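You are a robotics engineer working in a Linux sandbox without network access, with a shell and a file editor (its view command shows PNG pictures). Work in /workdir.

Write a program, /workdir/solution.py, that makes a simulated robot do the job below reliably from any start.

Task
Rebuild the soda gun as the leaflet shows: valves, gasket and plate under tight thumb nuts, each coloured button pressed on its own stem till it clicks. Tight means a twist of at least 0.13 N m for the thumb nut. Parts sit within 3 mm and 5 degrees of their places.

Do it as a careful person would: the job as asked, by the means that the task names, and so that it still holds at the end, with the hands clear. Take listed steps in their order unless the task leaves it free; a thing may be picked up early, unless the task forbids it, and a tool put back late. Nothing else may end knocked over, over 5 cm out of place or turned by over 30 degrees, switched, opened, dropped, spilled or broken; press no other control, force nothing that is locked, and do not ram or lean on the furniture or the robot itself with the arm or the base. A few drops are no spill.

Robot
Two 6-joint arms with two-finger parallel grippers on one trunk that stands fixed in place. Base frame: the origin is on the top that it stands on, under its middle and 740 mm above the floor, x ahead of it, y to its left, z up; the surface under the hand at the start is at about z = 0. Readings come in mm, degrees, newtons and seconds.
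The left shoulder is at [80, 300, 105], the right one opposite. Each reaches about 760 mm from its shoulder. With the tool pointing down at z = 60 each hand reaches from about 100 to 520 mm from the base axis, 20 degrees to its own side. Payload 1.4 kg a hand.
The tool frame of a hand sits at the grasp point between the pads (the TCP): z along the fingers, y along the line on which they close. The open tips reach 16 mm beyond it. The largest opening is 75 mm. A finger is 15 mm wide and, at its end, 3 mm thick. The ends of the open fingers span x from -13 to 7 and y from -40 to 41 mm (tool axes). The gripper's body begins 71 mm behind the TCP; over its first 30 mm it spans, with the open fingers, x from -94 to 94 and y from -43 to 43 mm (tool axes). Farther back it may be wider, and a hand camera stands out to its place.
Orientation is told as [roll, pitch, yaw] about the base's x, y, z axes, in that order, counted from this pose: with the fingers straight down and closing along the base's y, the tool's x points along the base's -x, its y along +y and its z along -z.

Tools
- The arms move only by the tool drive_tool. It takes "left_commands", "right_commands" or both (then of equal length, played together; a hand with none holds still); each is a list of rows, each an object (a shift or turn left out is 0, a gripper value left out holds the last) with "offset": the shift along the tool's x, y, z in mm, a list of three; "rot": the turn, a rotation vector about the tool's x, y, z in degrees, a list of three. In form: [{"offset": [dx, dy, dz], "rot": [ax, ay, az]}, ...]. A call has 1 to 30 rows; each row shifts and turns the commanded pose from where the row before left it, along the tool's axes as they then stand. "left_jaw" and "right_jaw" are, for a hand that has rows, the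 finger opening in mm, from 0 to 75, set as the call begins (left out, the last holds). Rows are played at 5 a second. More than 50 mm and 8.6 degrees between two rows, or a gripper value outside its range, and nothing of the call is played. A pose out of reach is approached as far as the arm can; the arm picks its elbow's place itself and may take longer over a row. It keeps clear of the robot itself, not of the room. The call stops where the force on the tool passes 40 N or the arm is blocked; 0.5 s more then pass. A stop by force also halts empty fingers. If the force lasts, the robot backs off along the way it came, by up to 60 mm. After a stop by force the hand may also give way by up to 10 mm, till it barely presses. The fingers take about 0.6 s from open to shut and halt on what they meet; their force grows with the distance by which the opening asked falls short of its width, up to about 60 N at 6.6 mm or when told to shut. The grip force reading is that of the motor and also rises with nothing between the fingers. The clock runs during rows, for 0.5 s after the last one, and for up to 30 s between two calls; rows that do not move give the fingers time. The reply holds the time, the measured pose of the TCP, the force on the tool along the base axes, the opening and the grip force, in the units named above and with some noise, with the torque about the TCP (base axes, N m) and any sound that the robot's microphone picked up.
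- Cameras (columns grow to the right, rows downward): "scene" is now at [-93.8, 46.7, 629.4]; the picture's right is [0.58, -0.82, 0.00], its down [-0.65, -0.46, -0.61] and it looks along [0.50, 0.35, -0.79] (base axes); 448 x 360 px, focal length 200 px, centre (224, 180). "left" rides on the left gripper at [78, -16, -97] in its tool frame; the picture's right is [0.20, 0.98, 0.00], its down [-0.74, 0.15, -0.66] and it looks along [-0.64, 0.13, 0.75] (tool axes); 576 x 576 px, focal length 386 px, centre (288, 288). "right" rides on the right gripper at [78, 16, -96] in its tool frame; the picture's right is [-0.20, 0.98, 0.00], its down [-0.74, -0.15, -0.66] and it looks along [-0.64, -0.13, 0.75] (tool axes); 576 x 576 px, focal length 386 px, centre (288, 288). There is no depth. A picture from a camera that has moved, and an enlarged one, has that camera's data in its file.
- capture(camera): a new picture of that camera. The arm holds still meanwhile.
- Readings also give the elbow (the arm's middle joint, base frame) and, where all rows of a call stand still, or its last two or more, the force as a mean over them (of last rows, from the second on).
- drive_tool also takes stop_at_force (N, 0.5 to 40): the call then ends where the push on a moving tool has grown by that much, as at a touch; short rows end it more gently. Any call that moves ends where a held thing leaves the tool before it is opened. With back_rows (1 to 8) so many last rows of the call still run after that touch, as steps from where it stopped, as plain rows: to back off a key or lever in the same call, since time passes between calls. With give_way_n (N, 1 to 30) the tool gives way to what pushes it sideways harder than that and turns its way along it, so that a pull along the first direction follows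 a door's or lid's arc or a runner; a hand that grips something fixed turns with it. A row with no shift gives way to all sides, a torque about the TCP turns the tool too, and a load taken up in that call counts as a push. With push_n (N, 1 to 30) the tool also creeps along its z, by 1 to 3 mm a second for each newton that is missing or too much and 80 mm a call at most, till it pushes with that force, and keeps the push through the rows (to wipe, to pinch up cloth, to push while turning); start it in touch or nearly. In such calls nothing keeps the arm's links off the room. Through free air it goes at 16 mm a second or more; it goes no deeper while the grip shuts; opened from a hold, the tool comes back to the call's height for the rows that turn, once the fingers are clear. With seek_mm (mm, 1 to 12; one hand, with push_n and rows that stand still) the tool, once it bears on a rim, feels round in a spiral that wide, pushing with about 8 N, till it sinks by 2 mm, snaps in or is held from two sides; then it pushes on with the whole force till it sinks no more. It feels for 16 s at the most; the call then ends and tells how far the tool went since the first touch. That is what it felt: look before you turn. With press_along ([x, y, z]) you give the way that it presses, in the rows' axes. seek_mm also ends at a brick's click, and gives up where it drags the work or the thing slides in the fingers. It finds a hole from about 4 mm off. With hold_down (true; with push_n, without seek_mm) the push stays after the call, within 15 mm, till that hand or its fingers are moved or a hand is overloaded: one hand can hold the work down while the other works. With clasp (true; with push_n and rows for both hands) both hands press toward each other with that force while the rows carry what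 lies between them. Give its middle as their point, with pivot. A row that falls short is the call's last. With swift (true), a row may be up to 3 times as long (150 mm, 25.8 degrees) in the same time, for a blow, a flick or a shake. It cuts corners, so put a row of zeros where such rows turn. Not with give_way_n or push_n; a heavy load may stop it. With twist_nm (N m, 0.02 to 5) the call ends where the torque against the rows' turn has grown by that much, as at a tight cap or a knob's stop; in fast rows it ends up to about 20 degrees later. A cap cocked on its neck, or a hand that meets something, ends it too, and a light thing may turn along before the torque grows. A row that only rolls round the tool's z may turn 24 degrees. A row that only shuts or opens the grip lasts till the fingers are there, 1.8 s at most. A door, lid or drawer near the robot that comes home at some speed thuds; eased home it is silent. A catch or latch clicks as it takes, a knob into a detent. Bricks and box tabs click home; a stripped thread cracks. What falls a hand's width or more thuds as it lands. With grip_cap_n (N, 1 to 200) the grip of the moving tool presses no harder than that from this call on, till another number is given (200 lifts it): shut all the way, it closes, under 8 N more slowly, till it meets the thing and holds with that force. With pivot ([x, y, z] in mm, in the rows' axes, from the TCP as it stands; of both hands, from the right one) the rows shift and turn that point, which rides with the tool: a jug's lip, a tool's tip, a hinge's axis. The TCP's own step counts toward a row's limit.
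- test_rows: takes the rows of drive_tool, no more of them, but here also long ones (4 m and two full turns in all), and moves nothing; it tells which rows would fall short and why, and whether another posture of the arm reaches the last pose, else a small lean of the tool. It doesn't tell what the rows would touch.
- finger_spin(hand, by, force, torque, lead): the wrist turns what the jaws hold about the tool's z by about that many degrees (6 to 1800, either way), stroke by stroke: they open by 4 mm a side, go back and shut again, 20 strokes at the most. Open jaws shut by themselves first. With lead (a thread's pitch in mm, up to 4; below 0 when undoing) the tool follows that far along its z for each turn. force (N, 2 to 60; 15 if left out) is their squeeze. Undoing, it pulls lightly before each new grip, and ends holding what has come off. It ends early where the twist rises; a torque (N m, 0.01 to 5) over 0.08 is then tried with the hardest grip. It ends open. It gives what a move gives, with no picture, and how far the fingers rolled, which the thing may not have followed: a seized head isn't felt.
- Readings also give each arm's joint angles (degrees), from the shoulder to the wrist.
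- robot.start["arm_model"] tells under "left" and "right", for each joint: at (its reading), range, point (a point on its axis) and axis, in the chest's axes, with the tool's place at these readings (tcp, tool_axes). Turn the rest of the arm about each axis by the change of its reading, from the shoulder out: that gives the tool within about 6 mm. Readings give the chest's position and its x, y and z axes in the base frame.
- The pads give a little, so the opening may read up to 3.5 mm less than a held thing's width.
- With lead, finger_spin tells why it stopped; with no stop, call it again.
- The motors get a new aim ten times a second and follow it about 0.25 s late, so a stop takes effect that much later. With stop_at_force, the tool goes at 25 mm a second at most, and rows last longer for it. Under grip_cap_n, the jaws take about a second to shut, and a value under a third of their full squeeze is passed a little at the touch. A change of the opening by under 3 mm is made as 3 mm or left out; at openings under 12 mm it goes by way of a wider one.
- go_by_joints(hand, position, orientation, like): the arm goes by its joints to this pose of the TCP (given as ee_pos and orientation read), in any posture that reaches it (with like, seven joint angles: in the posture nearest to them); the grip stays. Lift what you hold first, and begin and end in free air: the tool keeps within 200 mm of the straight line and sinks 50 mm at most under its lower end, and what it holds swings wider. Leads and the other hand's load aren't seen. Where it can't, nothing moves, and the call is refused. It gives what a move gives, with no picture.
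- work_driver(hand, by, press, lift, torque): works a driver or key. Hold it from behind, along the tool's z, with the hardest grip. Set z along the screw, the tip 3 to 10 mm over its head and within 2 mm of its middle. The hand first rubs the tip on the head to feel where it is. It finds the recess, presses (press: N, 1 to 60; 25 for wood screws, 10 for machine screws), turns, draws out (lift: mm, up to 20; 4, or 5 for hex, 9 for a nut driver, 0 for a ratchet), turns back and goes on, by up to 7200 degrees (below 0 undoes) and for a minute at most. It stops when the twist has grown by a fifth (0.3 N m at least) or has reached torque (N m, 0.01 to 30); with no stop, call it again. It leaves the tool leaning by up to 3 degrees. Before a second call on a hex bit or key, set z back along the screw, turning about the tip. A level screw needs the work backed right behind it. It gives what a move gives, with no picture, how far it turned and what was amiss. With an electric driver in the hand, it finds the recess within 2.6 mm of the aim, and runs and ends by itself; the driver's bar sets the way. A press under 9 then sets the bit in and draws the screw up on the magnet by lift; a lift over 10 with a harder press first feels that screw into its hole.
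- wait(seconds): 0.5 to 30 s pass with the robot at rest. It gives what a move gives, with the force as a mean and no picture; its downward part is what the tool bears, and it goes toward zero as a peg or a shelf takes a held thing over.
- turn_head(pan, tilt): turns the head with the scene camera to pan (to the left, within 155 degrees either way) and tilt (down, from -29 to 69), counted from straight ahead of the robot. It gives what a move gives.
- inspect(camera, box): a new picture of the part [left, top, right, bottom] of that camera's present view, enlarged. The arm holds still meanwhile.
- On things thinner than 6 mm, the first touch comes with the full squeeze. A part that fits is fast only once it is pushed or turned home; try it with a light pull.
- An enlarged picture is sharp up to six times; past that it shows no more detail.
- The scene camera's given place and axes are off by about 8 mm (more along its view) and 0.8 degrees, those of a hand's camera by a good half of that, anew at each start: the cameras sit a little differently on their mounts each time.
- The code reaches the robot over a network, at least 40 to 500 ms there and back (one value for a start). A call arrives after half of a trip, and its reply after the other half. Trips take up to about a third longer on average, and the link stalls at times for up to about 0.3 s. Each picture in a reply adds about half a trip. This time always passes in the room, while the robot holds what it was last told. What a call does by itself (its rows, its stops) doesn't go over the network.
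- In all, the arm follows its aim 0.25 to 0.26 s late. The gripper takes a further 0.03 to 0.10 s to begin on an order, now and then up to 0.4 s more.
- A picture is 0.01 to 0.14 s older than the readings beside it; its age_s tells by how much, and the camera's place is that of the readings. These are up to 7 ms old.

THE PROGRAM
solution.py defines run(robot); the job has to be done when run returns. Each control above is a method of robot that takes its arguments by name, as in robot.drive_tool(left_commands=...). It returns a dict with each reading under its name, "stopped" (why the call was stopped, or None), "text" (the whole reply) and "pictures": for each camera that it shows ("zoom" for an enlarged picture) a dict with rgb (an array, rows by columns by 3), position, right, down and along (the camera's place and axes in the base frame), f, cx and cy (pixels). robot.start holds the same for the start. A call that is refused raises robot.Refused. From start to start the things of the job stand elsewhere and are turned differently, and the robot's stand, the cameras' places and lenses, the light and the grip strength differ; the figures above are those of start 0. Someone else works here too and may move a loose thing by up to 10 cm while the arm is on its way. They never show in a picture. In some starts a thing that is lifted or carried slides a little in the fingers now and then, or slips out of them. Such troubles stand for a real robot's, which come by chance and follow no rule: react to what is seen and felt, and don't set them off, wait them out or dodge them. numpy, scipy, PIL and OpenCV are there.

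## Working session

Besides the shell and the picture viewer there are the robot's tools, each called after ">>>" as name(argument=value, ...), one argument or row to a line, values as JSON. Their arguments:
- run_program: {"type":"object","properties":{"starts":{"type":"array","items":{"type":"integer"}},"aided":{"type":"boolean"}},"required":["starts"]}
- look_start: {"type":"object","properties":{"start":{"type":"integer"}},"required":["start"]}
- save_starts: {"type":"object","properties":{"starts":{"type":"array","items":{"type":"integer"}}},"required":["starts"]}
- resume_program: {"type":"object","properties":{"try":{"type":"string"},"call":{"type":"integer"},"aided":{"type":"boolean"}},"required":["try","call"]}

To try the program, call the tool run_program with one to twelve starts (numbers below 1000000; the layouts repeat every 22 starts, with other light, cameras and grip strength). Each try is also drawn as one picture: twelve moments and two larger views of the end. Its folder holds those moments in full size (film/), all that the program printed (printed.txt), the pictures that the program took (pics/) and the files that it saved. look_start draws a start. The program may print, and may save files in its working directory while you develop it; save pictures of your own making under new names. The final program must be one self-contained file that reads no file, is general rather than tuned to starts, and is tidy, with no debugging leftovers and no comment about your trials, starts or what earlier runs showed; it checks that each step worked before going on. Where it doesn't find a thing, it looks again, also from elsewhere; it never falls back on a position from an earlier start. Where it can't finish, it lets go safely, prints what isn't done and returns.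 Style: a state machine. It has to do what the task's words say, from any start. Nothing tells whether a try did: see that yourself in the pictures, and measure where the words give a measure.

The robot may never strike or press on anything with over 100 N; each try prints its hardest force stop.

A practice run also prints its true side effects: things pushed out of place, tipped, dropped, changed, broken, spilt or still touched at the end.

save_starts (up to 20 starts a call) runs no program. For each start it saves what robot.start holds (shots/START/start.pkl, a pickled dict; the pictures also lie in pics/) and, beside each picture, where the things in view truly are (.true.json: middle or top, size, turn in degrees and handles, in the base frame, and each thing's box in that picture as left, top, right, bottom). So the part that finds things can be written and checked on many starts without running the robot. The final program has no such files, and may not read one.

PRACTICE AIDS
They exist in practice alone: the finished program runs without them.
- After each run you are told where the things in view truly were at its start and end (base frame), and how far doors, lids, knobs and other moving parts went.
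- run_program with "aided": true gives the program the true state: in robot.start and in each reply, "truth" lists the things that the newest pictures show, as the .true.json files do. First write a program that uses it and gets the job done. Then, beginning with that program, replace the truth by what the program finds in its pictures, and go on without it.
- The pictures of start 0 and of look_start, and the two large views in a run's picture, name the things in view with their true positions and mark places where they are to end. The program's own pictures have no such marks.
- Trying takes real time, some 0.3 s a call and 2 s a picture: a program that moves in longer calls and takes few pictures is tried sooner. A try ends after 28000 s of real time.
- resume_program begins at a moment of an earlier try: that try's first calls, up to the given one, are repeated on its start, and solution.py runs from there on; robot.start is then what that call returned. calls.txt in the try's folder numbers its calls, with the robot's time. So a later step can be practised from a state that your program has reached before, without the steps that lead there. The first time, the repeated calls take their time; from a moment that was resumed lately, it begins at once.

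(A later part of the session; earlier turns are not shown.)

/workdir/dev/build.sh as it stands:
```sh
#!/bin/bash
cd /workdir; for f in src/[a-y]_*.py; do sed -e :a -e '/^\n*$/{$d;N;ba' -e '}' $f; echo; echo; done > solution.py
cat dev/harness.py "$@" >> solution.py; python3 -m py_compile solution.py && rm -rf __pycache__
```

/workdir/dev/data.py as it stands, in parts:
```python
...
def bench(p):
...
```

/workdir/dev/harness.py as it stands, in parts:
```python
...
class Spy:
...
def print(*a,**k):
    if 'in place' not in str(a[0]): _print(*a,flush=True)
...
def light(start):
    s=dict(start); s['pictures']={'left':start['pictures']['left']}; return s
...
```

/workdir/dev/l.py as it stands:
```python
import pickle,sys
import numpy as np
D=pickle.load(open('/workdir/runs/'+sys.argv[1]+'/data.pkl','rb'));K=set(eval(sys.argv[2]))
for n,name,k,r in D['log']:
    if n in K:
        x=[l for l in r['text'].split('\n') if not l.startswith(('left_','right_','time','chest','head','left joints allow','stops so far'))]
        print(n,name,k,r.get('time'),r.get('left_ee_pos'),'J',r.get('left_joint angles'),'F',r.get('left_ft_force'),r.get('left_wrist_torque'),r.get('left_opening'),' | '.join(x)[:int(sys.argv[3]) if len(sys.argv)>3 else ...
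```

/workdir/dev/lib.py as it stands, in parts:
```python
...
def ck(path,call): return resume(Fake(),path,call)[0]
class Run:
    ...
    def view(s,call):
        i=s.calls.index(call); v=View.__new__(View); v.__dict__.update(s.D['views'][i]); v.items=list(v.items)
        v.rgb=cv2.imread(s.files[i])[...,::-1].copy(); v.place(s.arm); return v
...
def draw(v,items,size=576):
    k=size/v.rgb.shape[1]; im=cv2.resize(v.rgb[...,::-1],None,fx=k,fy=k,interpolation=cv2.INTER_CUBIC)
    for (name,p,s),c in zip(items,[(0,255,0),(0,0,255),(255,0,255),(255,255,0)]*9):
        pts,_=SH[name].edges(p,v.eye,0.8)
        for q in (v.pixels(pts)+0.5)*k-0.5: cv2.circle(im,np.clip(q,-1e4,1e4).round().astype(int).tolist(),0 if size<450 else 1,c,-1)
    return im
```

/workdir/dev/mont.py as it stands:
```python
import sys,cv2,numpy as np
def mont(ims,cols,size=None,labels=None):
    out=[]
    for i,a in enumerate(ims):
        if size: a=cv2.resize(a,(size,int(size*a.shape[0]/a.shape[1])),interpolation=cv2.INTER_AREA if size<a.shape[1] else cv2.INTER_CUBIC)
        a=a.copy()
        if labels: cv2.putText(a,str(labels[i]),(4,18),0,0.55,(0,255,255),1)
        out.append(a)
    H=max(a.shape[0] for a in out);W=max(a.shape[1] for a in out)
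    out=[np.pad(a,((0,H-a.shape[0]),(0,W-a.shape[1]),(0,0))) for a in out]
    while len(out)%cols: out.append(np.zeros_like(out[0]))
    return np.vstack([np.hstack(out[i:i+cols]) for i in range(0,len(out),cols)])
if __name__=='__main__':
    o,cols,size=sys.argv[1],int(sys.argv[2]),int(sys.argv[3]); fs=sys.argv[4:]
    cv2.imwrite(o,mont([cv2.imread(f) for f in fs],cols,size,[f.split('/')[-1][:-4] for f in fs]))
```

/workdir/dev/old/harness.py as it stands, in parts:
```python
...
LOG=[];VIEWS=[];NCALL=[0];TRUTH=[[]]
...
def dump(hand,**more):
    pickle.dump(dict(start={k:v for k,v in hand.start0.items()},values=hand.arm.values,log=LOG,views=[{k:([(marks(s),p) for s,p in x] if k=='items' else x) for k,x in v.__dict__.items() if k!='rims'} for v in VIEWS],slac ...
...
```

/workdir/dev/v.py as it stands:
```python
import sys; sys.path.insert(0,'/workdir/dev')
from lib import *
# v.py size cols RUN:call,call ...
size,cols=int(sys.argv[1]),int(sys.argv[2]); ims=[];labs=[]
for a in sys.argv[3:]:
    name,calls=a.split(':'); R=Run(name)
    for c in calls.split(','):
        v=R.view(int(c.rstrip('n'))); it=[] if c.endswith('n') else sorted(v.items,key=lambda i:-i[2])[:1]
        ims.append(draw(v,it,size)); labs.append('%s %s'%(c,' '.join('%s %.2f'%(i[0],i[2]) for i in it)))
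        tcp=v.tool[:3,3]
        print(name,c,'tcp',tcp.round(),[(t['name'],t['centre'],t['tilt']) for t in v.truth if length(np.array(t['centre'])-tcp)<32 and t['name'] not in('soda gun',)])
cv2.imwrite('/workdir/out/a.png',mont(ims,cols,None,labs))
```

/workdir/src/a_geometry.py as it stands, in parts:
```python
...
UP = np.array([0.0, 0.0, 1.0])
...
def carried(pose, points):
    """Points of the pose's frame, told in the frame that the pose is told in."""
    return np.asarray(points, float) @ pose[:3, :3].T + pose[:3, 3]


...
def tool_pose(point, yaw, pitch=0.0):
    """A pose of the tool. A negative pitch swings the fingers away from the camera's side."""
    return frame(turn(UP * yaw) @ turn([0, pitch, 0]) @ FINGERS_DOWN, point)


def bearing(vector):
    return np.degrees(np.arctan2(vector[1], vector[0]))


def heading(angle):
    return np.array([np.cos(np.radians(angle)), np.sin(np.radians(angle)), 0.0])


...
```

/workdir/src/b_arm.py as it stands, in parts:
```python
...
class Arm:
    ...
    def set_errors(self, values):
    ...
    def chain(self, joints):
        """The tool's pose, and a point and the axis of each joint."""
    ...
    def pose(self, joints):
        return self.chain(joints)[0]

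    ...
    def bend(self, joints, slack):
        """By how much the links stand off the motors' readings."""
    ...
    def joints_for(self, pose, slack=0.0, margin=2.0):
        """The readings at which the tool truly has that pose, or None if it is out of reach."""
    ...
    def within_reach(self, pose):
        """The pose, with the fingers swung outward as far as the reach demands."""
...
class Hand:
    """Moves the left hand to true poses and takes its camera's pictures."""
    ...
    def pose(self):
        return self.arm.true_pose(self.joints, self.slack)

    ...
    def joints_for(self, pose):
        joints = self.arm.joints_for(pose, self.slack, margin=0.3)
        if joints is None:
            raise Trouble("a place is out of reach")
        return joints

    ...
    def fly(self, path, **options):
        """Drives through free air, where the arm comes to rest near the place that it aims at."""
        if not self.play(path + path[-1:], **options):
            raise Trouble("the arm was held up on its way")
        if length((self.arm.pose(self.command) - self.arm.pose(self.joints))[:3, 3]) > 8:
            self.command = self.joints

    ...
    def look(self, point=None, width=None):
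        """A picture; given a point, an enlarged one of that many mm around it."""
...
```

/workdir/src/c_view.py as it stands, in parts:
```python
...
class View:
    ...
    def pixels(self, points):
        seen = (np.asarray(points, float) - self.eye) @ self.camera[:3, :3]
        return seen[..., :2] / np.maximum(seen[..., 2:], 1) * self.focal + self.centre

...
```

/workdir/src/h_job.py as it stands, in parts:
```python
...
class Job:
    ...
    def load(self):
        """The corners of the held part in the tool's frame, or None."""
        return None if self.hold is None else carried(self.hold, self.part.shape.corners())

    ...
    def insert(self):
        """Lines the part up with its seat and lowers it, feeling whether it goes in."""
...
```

View /workdir/out/a.png

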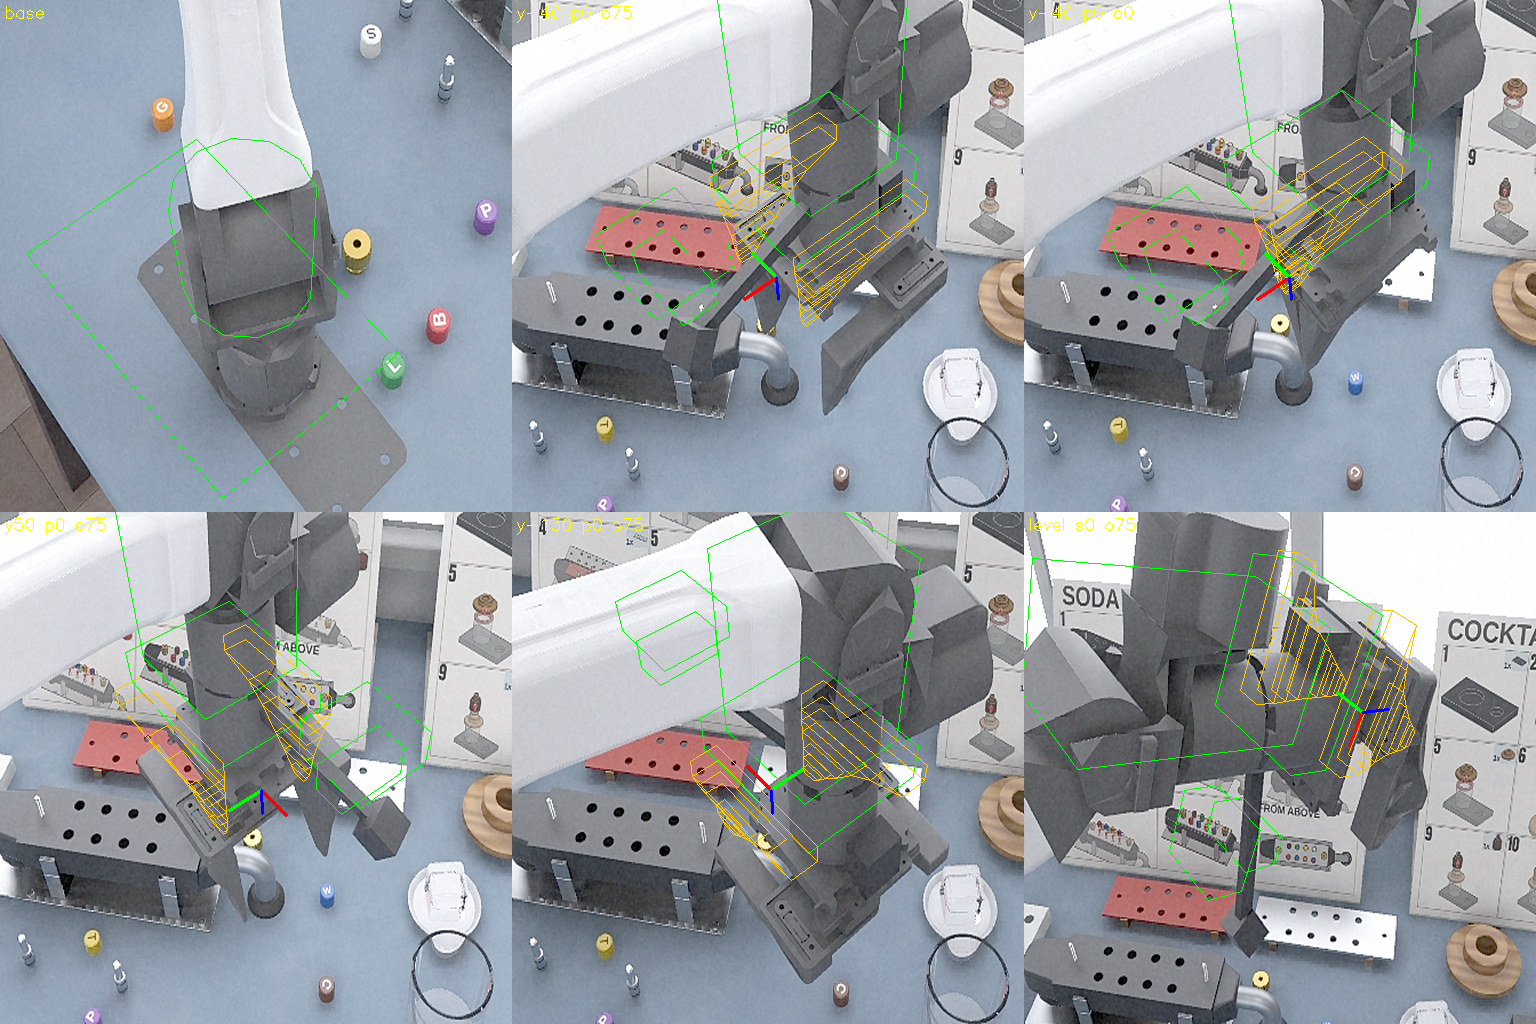

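```bash
cd /workdir; export OMP_NUM_THREADS=1; python3 dev/l.py 024_start14 '[391,394,398,402,408,412,413,414]' 0;  python3 dev/l.py 024_start2 '[130,131,132,134,136,138]' 0; python3 dev/v.py 500 3 024_start14:392n,393,457n 2>&1 | tail -3;  python3 dev/v.py 500 3 024_start14:392n,393,460
```

```text
391 drive_tool {'left_commands': 20, 'left_jaw': 19} 568.6 [126.7, 363.4, 88.3] J [-71.6, -14.8, 0.0, 133.1, 80.7, 79.9, 19.2] F [1.4, -0.2, 1.4] [0.01, -0.02, 0.05] 18.4 
394 drive_tool {'left_commands': 5} 571.1 [126.6, 358.8, 76.1] J [-70.0, -16.6, 0.0, 136.2, 77.5, 80.4, 20.0] F [-1.1, 8.6, 21.5] [0.29, 0.26, -0.15] 18.7 
398 drive_tool {'left_commands': 2} 574.9 [127.0, 358.6, 74.9] J [-69.9, -16.9, 0.0, 136.6, 77.1, 80.4, 20.1] F [-0.4, 10.4, 29.6] [0.43, 0.42, -0.23] 18.7 
402 drive_tool {'left_commands': 2} 578.5 [127.0, 358.5, 74.9] J [-69.9, -16.9, 0.0, 136.6, 77.1, 80.4, 20.1] F [0.1, 11.2, 30.3] [0.47, 0.43, -0.23] 18.7 
408 drive_tool {'left_commands': 2} 584.1 [127.0, 358.4, 74.9] J [-69.9, -16.9, 0.0, 136.6, 77.1, 80.3, 20.1] F [-0.7, 11.4, 30.5] [0.47, 0.43, -0.24] 18.7 
412 drive_tool {'left_commands': 6, 'left_jaw': 0, 'grip_cap_n': 40} 589.2 [129.7, 350.0, 56.2] J [-69.6, -15.2, 0.0, 141.1, 72.5, 78.6, 20.4] F [-1.3, 0.1, 2.7] [-0.08, -0.05, -0.01] 0.0 
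413 drive_tool {'left_commands': 5} 590.9 [133.9, 349.6, 38.0] J [-69.8, -13.2, 0.0, 144.3, 67.1, 77.1, 20.7] F [1.7, 0.9, 4.6] [0.02, 0.13, -0.05] 0.0 
414 drive_tool {'left_commands': 3, 'left_jaw': 15} 592.5 [142.3, 350.6, 39.3] J [-69.7, -13.4, 0.0, 144.3, 66.5, 74.8, 22.3] F [6.0, 0.8, 3.5] [0.03, 0.36, -0.17] 14.3 
130 drive_tool {'left_commands': 2} 185.8 [203.3, 295.9, 51.2] J [8.1, -13.7, 0.0, 134.3, 63.4, 89.2, -24.8] F [1.0, -0.7, -0.1] [-0.04, 0.01, 0.05] 18.7 
131 drive_tool {'left_commands': 4} 187.2 [204.8, 297.0, 42.7] J [7.6, -13.0, 0.0, 135.8, 60.9, 89.1, -25.5] F [1.0, -1.3, 1.1] [0.01, 0.25, 0.03] 18.7 
132 drive_tool {'left_commands': 2} 188.2 [204.8, 297.9, 41.9] J [7.5, -12.8, 0.0, 135.8, 60.9, 89.3, -25.4] F [0.7, -0.2, 2.1] [0.02, 0.35, 0.01] 18.7 
134 drive_tool {'left_commands': 2} 190.2 [204.7, 297.8, 41.9] J [7.5, -12.8, 0.0, 135.8, 60.9, 89.3, -25.4] F [2.4, 0.0, 2.8] [0.02, 0.57, -0.07] 18.7 
136 drive_tool {'left_commands': 2} 192.2 [204.7, 297.8, 41.9] J [7.5, -12.8, 0.0, 135.8, 60.9, 89.3, -25.4] F [3.1, 0.2, 2.9] [0.04, 0.61, -0.07] 18.7 
138 drive_tool {'left_commands': 2} 194.2 [204.7, 297.8, 41.9] J [7.5, -12.8, 0.0, 135.8, 60.9, 89.3, -25.4] F [3.5, 0.6, 2.9] [0.06, 0.61, -0.04] 18.7 
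  File "/workdir/dev/lib.py", line 18, in view
    i=s.calls.index(call); v=View.__new__(View); v.__dict__.update(s.D['views'][i]); v.items=list(v.items)
ValueError: 457 is not in list
024_start14 392n tcp [117. 381.  77.] []
024_start14 393 tcp [117. 381.  77.] []
024_start14 460 tcp [121. 372.  85.] []
```

View /workdir/out/a.png

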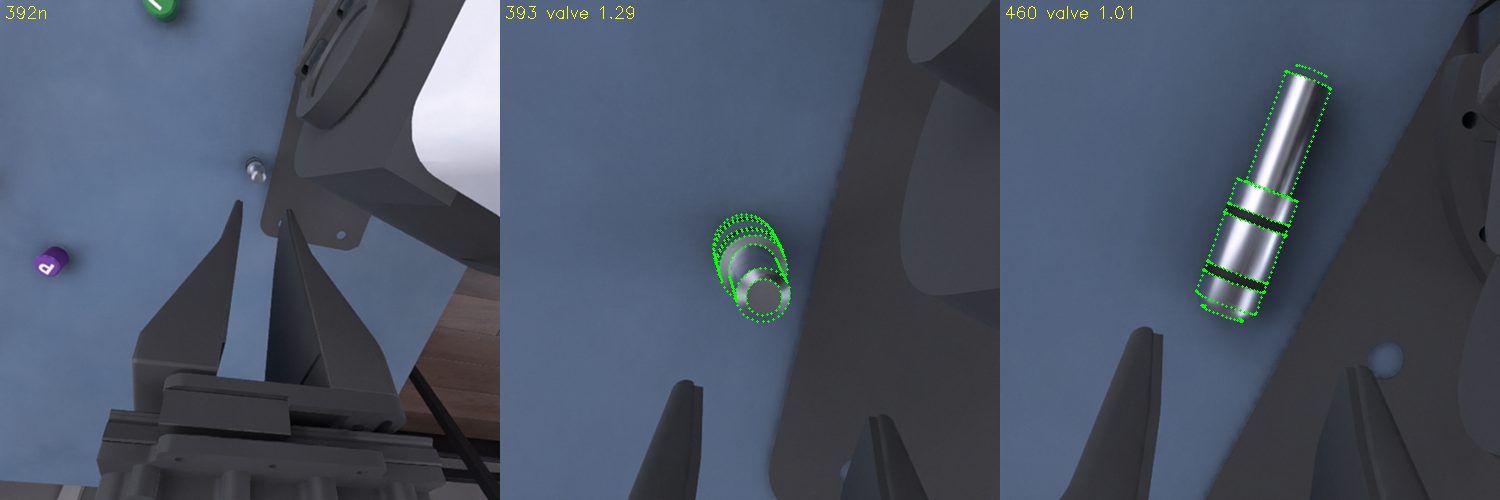

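```bash
cd /workdir; cat > dev/x9.py <<'E'
def run(robot):
    robot=Spy(robot); hand=Hand(robot); arm=hand.arm; out=[]
    arm.set_errors(pickle.load(open('/workdir/runs/024_start6/data.pkl','rb'))['values'])
    def go(pose,**k): hand.fly(list(np.linspace(hand.command,hand.joints_for(arm.within_reach(pose)),6)[1:]),**k)
    go(tool_pose([330,200,170],-20,-20),left_jaw=0)
    for p,yaw,pitch in (([200,-50,150],-80,-30),([95,-130,110],-90,-50),([130,-130,60],-90,-50),([150,-150,120],-100,-30),([260,-230,130],-150,-30),([200,-50,150],-80,-30)):
        try: go(tool_pose(p,yaw,pitch))
        except Trouble as e: print(e)
        hand.look()
    pickle.dump(dict(start=light(robot.start),values=arm.values,log=LOG,views=VIEWS,right=robot.start['arm_model']['right']),open('data.pkl','wb'))
E
dev/build.sh dev/x9.py
```

```text
(no output)
```

>>> run_program(
  starts=[6],
  aided=true,
)

```text
start 6: the program ran to its end; ended at 24 s after 13 calls; force stops 0; side effects: none; picture: runs/027_start6/film.png
truly, at the start (base frame, mm): valve spool middle [373.0, 571.0, 19.0], turned -86.0 degrees; valve spool middle [354.0, 463.0, 24.0], turned -59.0 degrees; valve spool middle [286.0, 587.0, 19.0], turned 50.0 degrees; valve spool middle [572.0, 529.0, 19.0], turned 101.0 degrees; valve spool middle [443.0, 601.0, 19.0], turned 9.0 degrees; gun gasket middle [490.0, 286.0, 13.0], turned -90.0 degrees; button plate middle [487.0, 91.0, 14.0], turned -91.0 degrees; thumb nut middle [143.0, 306.0, 10.0], turned 28.0 degrees; bar torch middle [398.0, -389.0, 54.0], turned -30.0 degrees; snuffer lid middle [475.0, -245.0, 35.0], turned -90.0 degrees; serving slate middle [360.0, -225.0, 9.0], turned -90.0 degrees; brass chimney middle [255.0, -255.0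, 14.0], turned -90.0 degrees; smoke top middle [475.0, -105.0, 18.0], turned -90.0 degrees; rim seal middle [255.0, -155.0, 6.0], turned -90.0 degrees; smoker leaflet middle [629.0, -225.0, 133.0], turned -90.0 degrees; valve holder middle [375.0, 483.0, 9.0], turned -91.0 degrees
truly, at the end (base frame, mm): bar torch middle [398.0, -389.0, 54.0], turned -30.0 degrees; snuffer lid middle [475.0, -245.0, 35.0], turned -90.0 degrees; serving slate middle [360.0, -225.0, 9.0], turned -90.0 degrees; rocks glass middle [270.0, -45.0, 42.0], turned -90.0 degrees; brass chimney middle [255.0, -255.0, 14.0], turned -90.0 degrees; rim seal middle [255.0, -155.0, 6.0], turned -90.0 degrees; ice block middle [380.0, -45.0, 22.0], turned -78.0 degrees; smoke top middle [475.0, -105.0, 18.0], turned -90.0 degrees; ice dish middle [380.0, -45.0, 5.0], turned -90.0 degrees; smoker leaflet middle [629.0, -225.0, 133.0], turned -90.0 degrees
```

```bash
cd /workdir; export OMP_NUM_THREADS=1; cat > dev/t.py <<'E'
import sys; sys.path.insert(0,'/workdir/dev')
from lib import *
R=Run('027_start6'); ims=[]
for c in R.calls[1:5]:
    v=R.view(c); v.rgb=(255*(v.rgb/255.)**0.55).astype(np.uint8); im=draw(v,[],1152); f=np.array([60,-300,0.])
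    def px(P): return ((v.pixels(P)+0.5)*2).astype(np.int32)
    for x in range(-60,81,20): q=px(f+np.array([[x,0,0],[x,0,200]])); cv2.line(im,q[0].tolist(),q[1].tolist(),(0,255,0) if x else (0,0,255),1)
    for z in range(0,201,20): q=px(f+np.array([[-60,0,z],[80,0,z]])); cv2.line(im,q[0].tolist(),q[1].tolist(),(0,255,0) if z!=100 else (0,0,255),1)
    m=np.clip(px(f+UP*90),330,1152-330); ims.append(im[m[1]-330:m[1]+330,m[0]-330:m[0]+330]); print(c,v.eye)
cv2.imwrite('out/a.png',mont(ims,2))
E
python3 dev/t.py
```

```text
5 [ 84.21  -1.63 112.51]
7 [115.7   -0.51  63.35]
9 [157.83 -26.51 165.66]
11 [ 353.58 -144.13  160.32]
```

View /workdir/out/a.png

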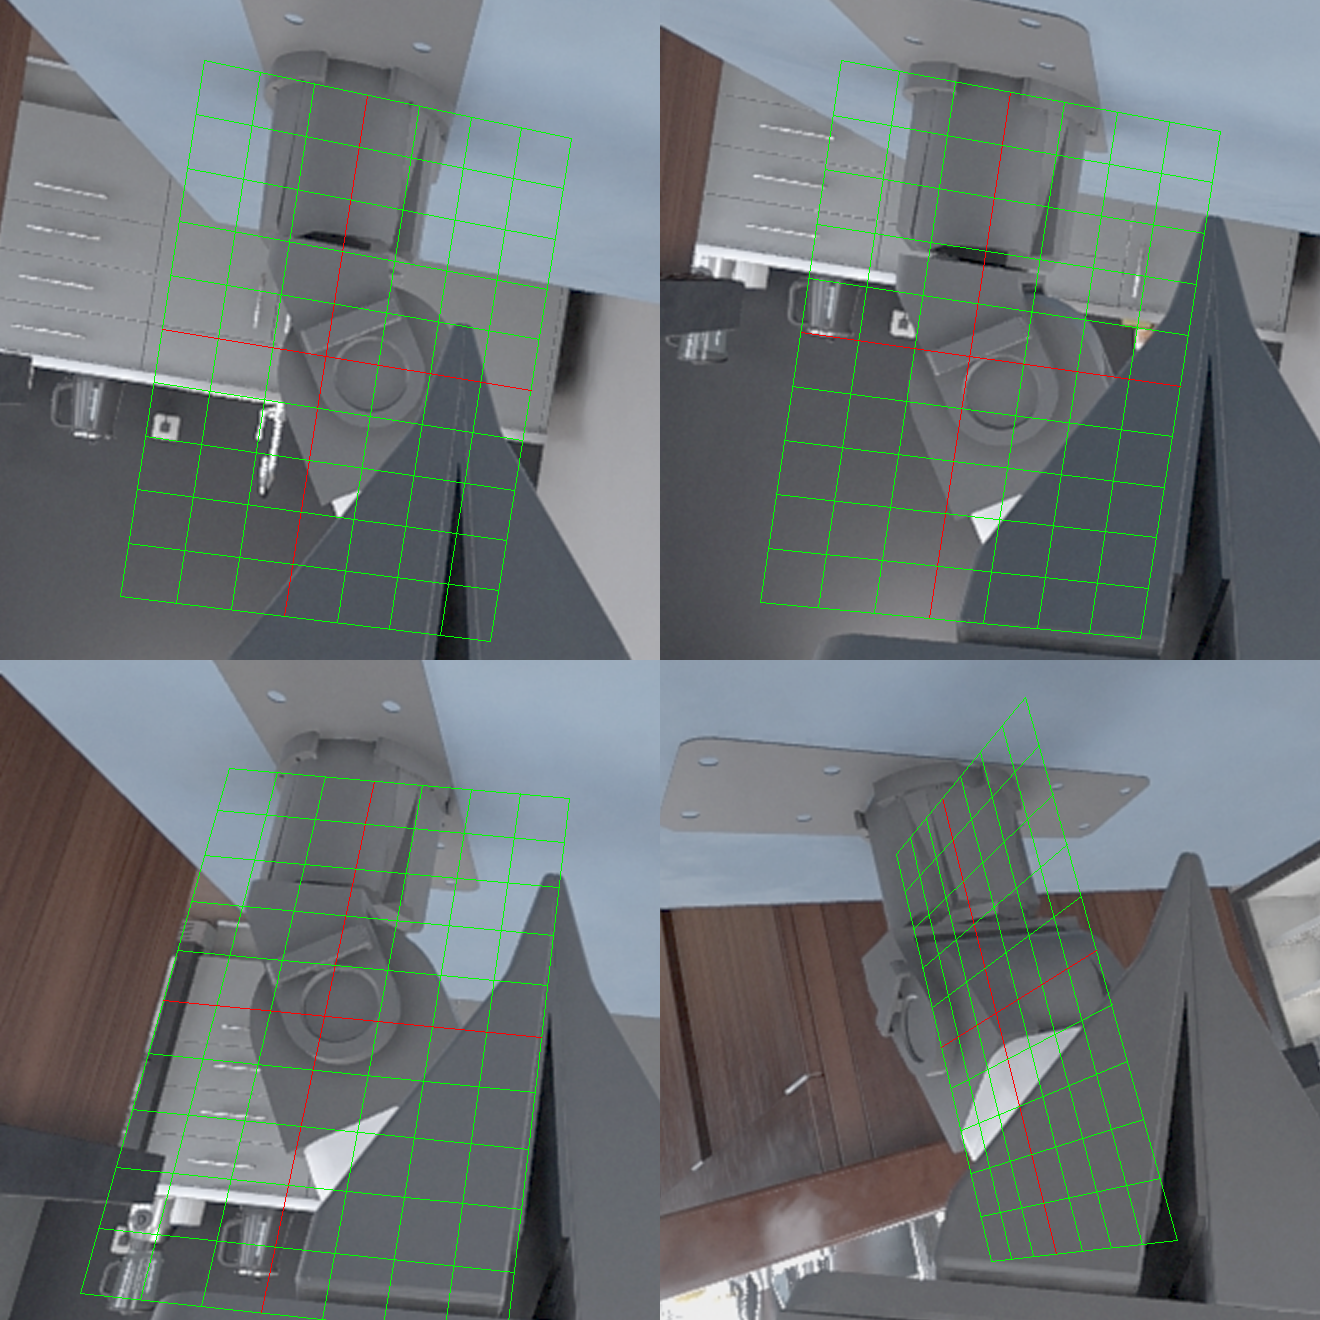

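```bash
cd /workdir; export OMP_NUM_THREADS=1; cat > dev/t.py <<'E'
import sys; sys.path.insert(0,'/workdir/dev')
from lib import *
ims=[]
R=Run('024_start14'); print(R.arm.error, R.arm.foot)
print({tuple(t['centre']) for v in R.D['views'] for t in v['truth'] if t['name']=='valve spool' and t['centre'][0]<150})
for name,calls in (('024_start14',[392,459]),('024_start7',[541])):
  R=Run(name)
  for c in calls:
    v=R.view(c); v.rgb=(255*(v.rgb/255.)**0.55).astype(np.uint8); im=draw(v,[],576); f=R.arm.foot
    j=v.joints+R.arm.bend(v.joints,v.slack); _,P,A=R.arm.chain(j); P=carried(R.arm.base,P)
    def line(Q,c=(0,255,0)):
        Q=np.array(Q); Q=Q[(Q-v.eye)@v.camera[:3,2]>5]
        for q in v.pixels(Q): cv2.circle(im,np.clip(q,-1e4,1e4).astype(int).tolist(),1,c,-1)
    line(f+np.linspace([36,-100,0],[36,100,0],100)); line(f+np.linspace([-36,100,0],[36,100,0],40))
    for z in(0,62): line([f+33*heading(a)+z*UP for a in range(0,360,4)],(0,255,255))
    u=np.cross(A[1],UP)
    for s in(-45,45): line([P[1]+s*A[1]+35*(u*np.cos(a)+UP*np.sin(a)) for a in np.linspace(0,6.28,150)],(0,0,255))
    ims.append(im); print(name,c,carried(R.arm.base,f))
cv2.imwrite('out/a.png',mont(ims,3))
for s in (1,2,3,4,5,6,7,8,9,10,14):
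    R=Run('024_start%d'%s); j=ck('024_start%d'%s,min(int(f.split('ck')[1][:-4]) for f in glob.glob('runs/024_start%d/ck*'%s))); e=R.arm.error
    print(s,j.bench.gun.pose[:2,3].round(1),round(bearing(j.bench.gun.pose[:3,0]),1),e['offset'],e['base tilt'],e['base height'],e['mount shift'])
E
python3 dev/t.py
```

```text
{'mount shift': array([  3.31,  -5.68, -10.12]), 'mount turn': array([ 0.13,  0.12, -0.06]), 'offset': array([-0.  , -0.26, -1.27, -2.53,  4.88,  0.98]), 'sag': array([0.  , 0.14, 0.17, 0.07, 0.37, 0.  ]), 'play': array([ 0.09,  0.01,  0.02, -0.01, -0.01,  0.06]), 'base tilt': array([-0.34, -0.45]), 'base height': array([-5.96])} [ 59.9 299.9   0. ]
{(107.0, 357.0, 19.0), (110.0, 337.0, 5.0)}
024_start14 392 [ 59.9  299.9   -5.96]
024_start14 459 [ 59.9  299.9   -5.96]
024_start7 541 [ 59.8  299.9   -7.95]
1 [344.7 276.6] -0.4 [ 0.    0.51 -1.02  3.79 -1.48 -2.64] [ 0.04 -0.98] [-7.74] [ 6.97  0.94 -2.95]
2 [373.1 282.4] 0.3 [-0.    0.18 -1.   -2.98  0.96  1.18] [-0.13 -0.82] [-4.2] [-4.44  3.64  1.18]
3 [346.  284.6] 0.8 [-0.    0.55 -0.85  3.14  2.23  0.77] [ 0.   -1.17] [-7.37] [ 0.22 -8.62  0.68]
4 [359.5 285.5] 0.5 [-0.    0.32 -0.77 -0.11  1.72 -1.98] [-0.07 -0.98] [-5.12] [ 0.13 -9.6  -5.55]
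5 [360.4 284.9] 0.4 [-0.    0.6   0.   -1.14  1.5  -1.65] [-0.06 -1.17] [-1.23] [-3.82  1.56  3.27]
6 [360.1 281.3] -0.1 [-0.    0.32 -0.41 -0.46 -0.17 -2.6 ] [-0.03 -0.83] [-2.95] [ 4.61  3.82 -3.26]
7 [341.1 279.4] -0.2 [-0.    0.56 -1.1   4.66 -0.35  0.2 ] [-0.03 -0.92] [-7.95] [ 7.48 -0.18 -9.32]
8 [352.1 282.6] 0.1 [-0.    0.21 -0.59  1.5   0.57 -2.37] [ 0.   -0.86] [-5.24] [-3.02 -3.02 -0.63]
9 [349.7 280.2] -0.1 [ 0.    0.86 -0.92  2.78  0.4   0.43] [ 0.26 -1.  ] [-6.75] [ 5.24 -1.91 -3.18]
10 [367.9 272.9] -0.7 [ 0.    0.8  -1.14 -1.99 -2.34  1.17] [ 0.1  -1.19] [-3.49] [-1.22 -2.71 -0.58]
14 [373.4 292.4] 1.1 [-0.   -0.26 -1.27 -2.53  4.88  0.98] [-0.34 -0.45] [-5.96] [  3.31  -5.68 -10.12]
```

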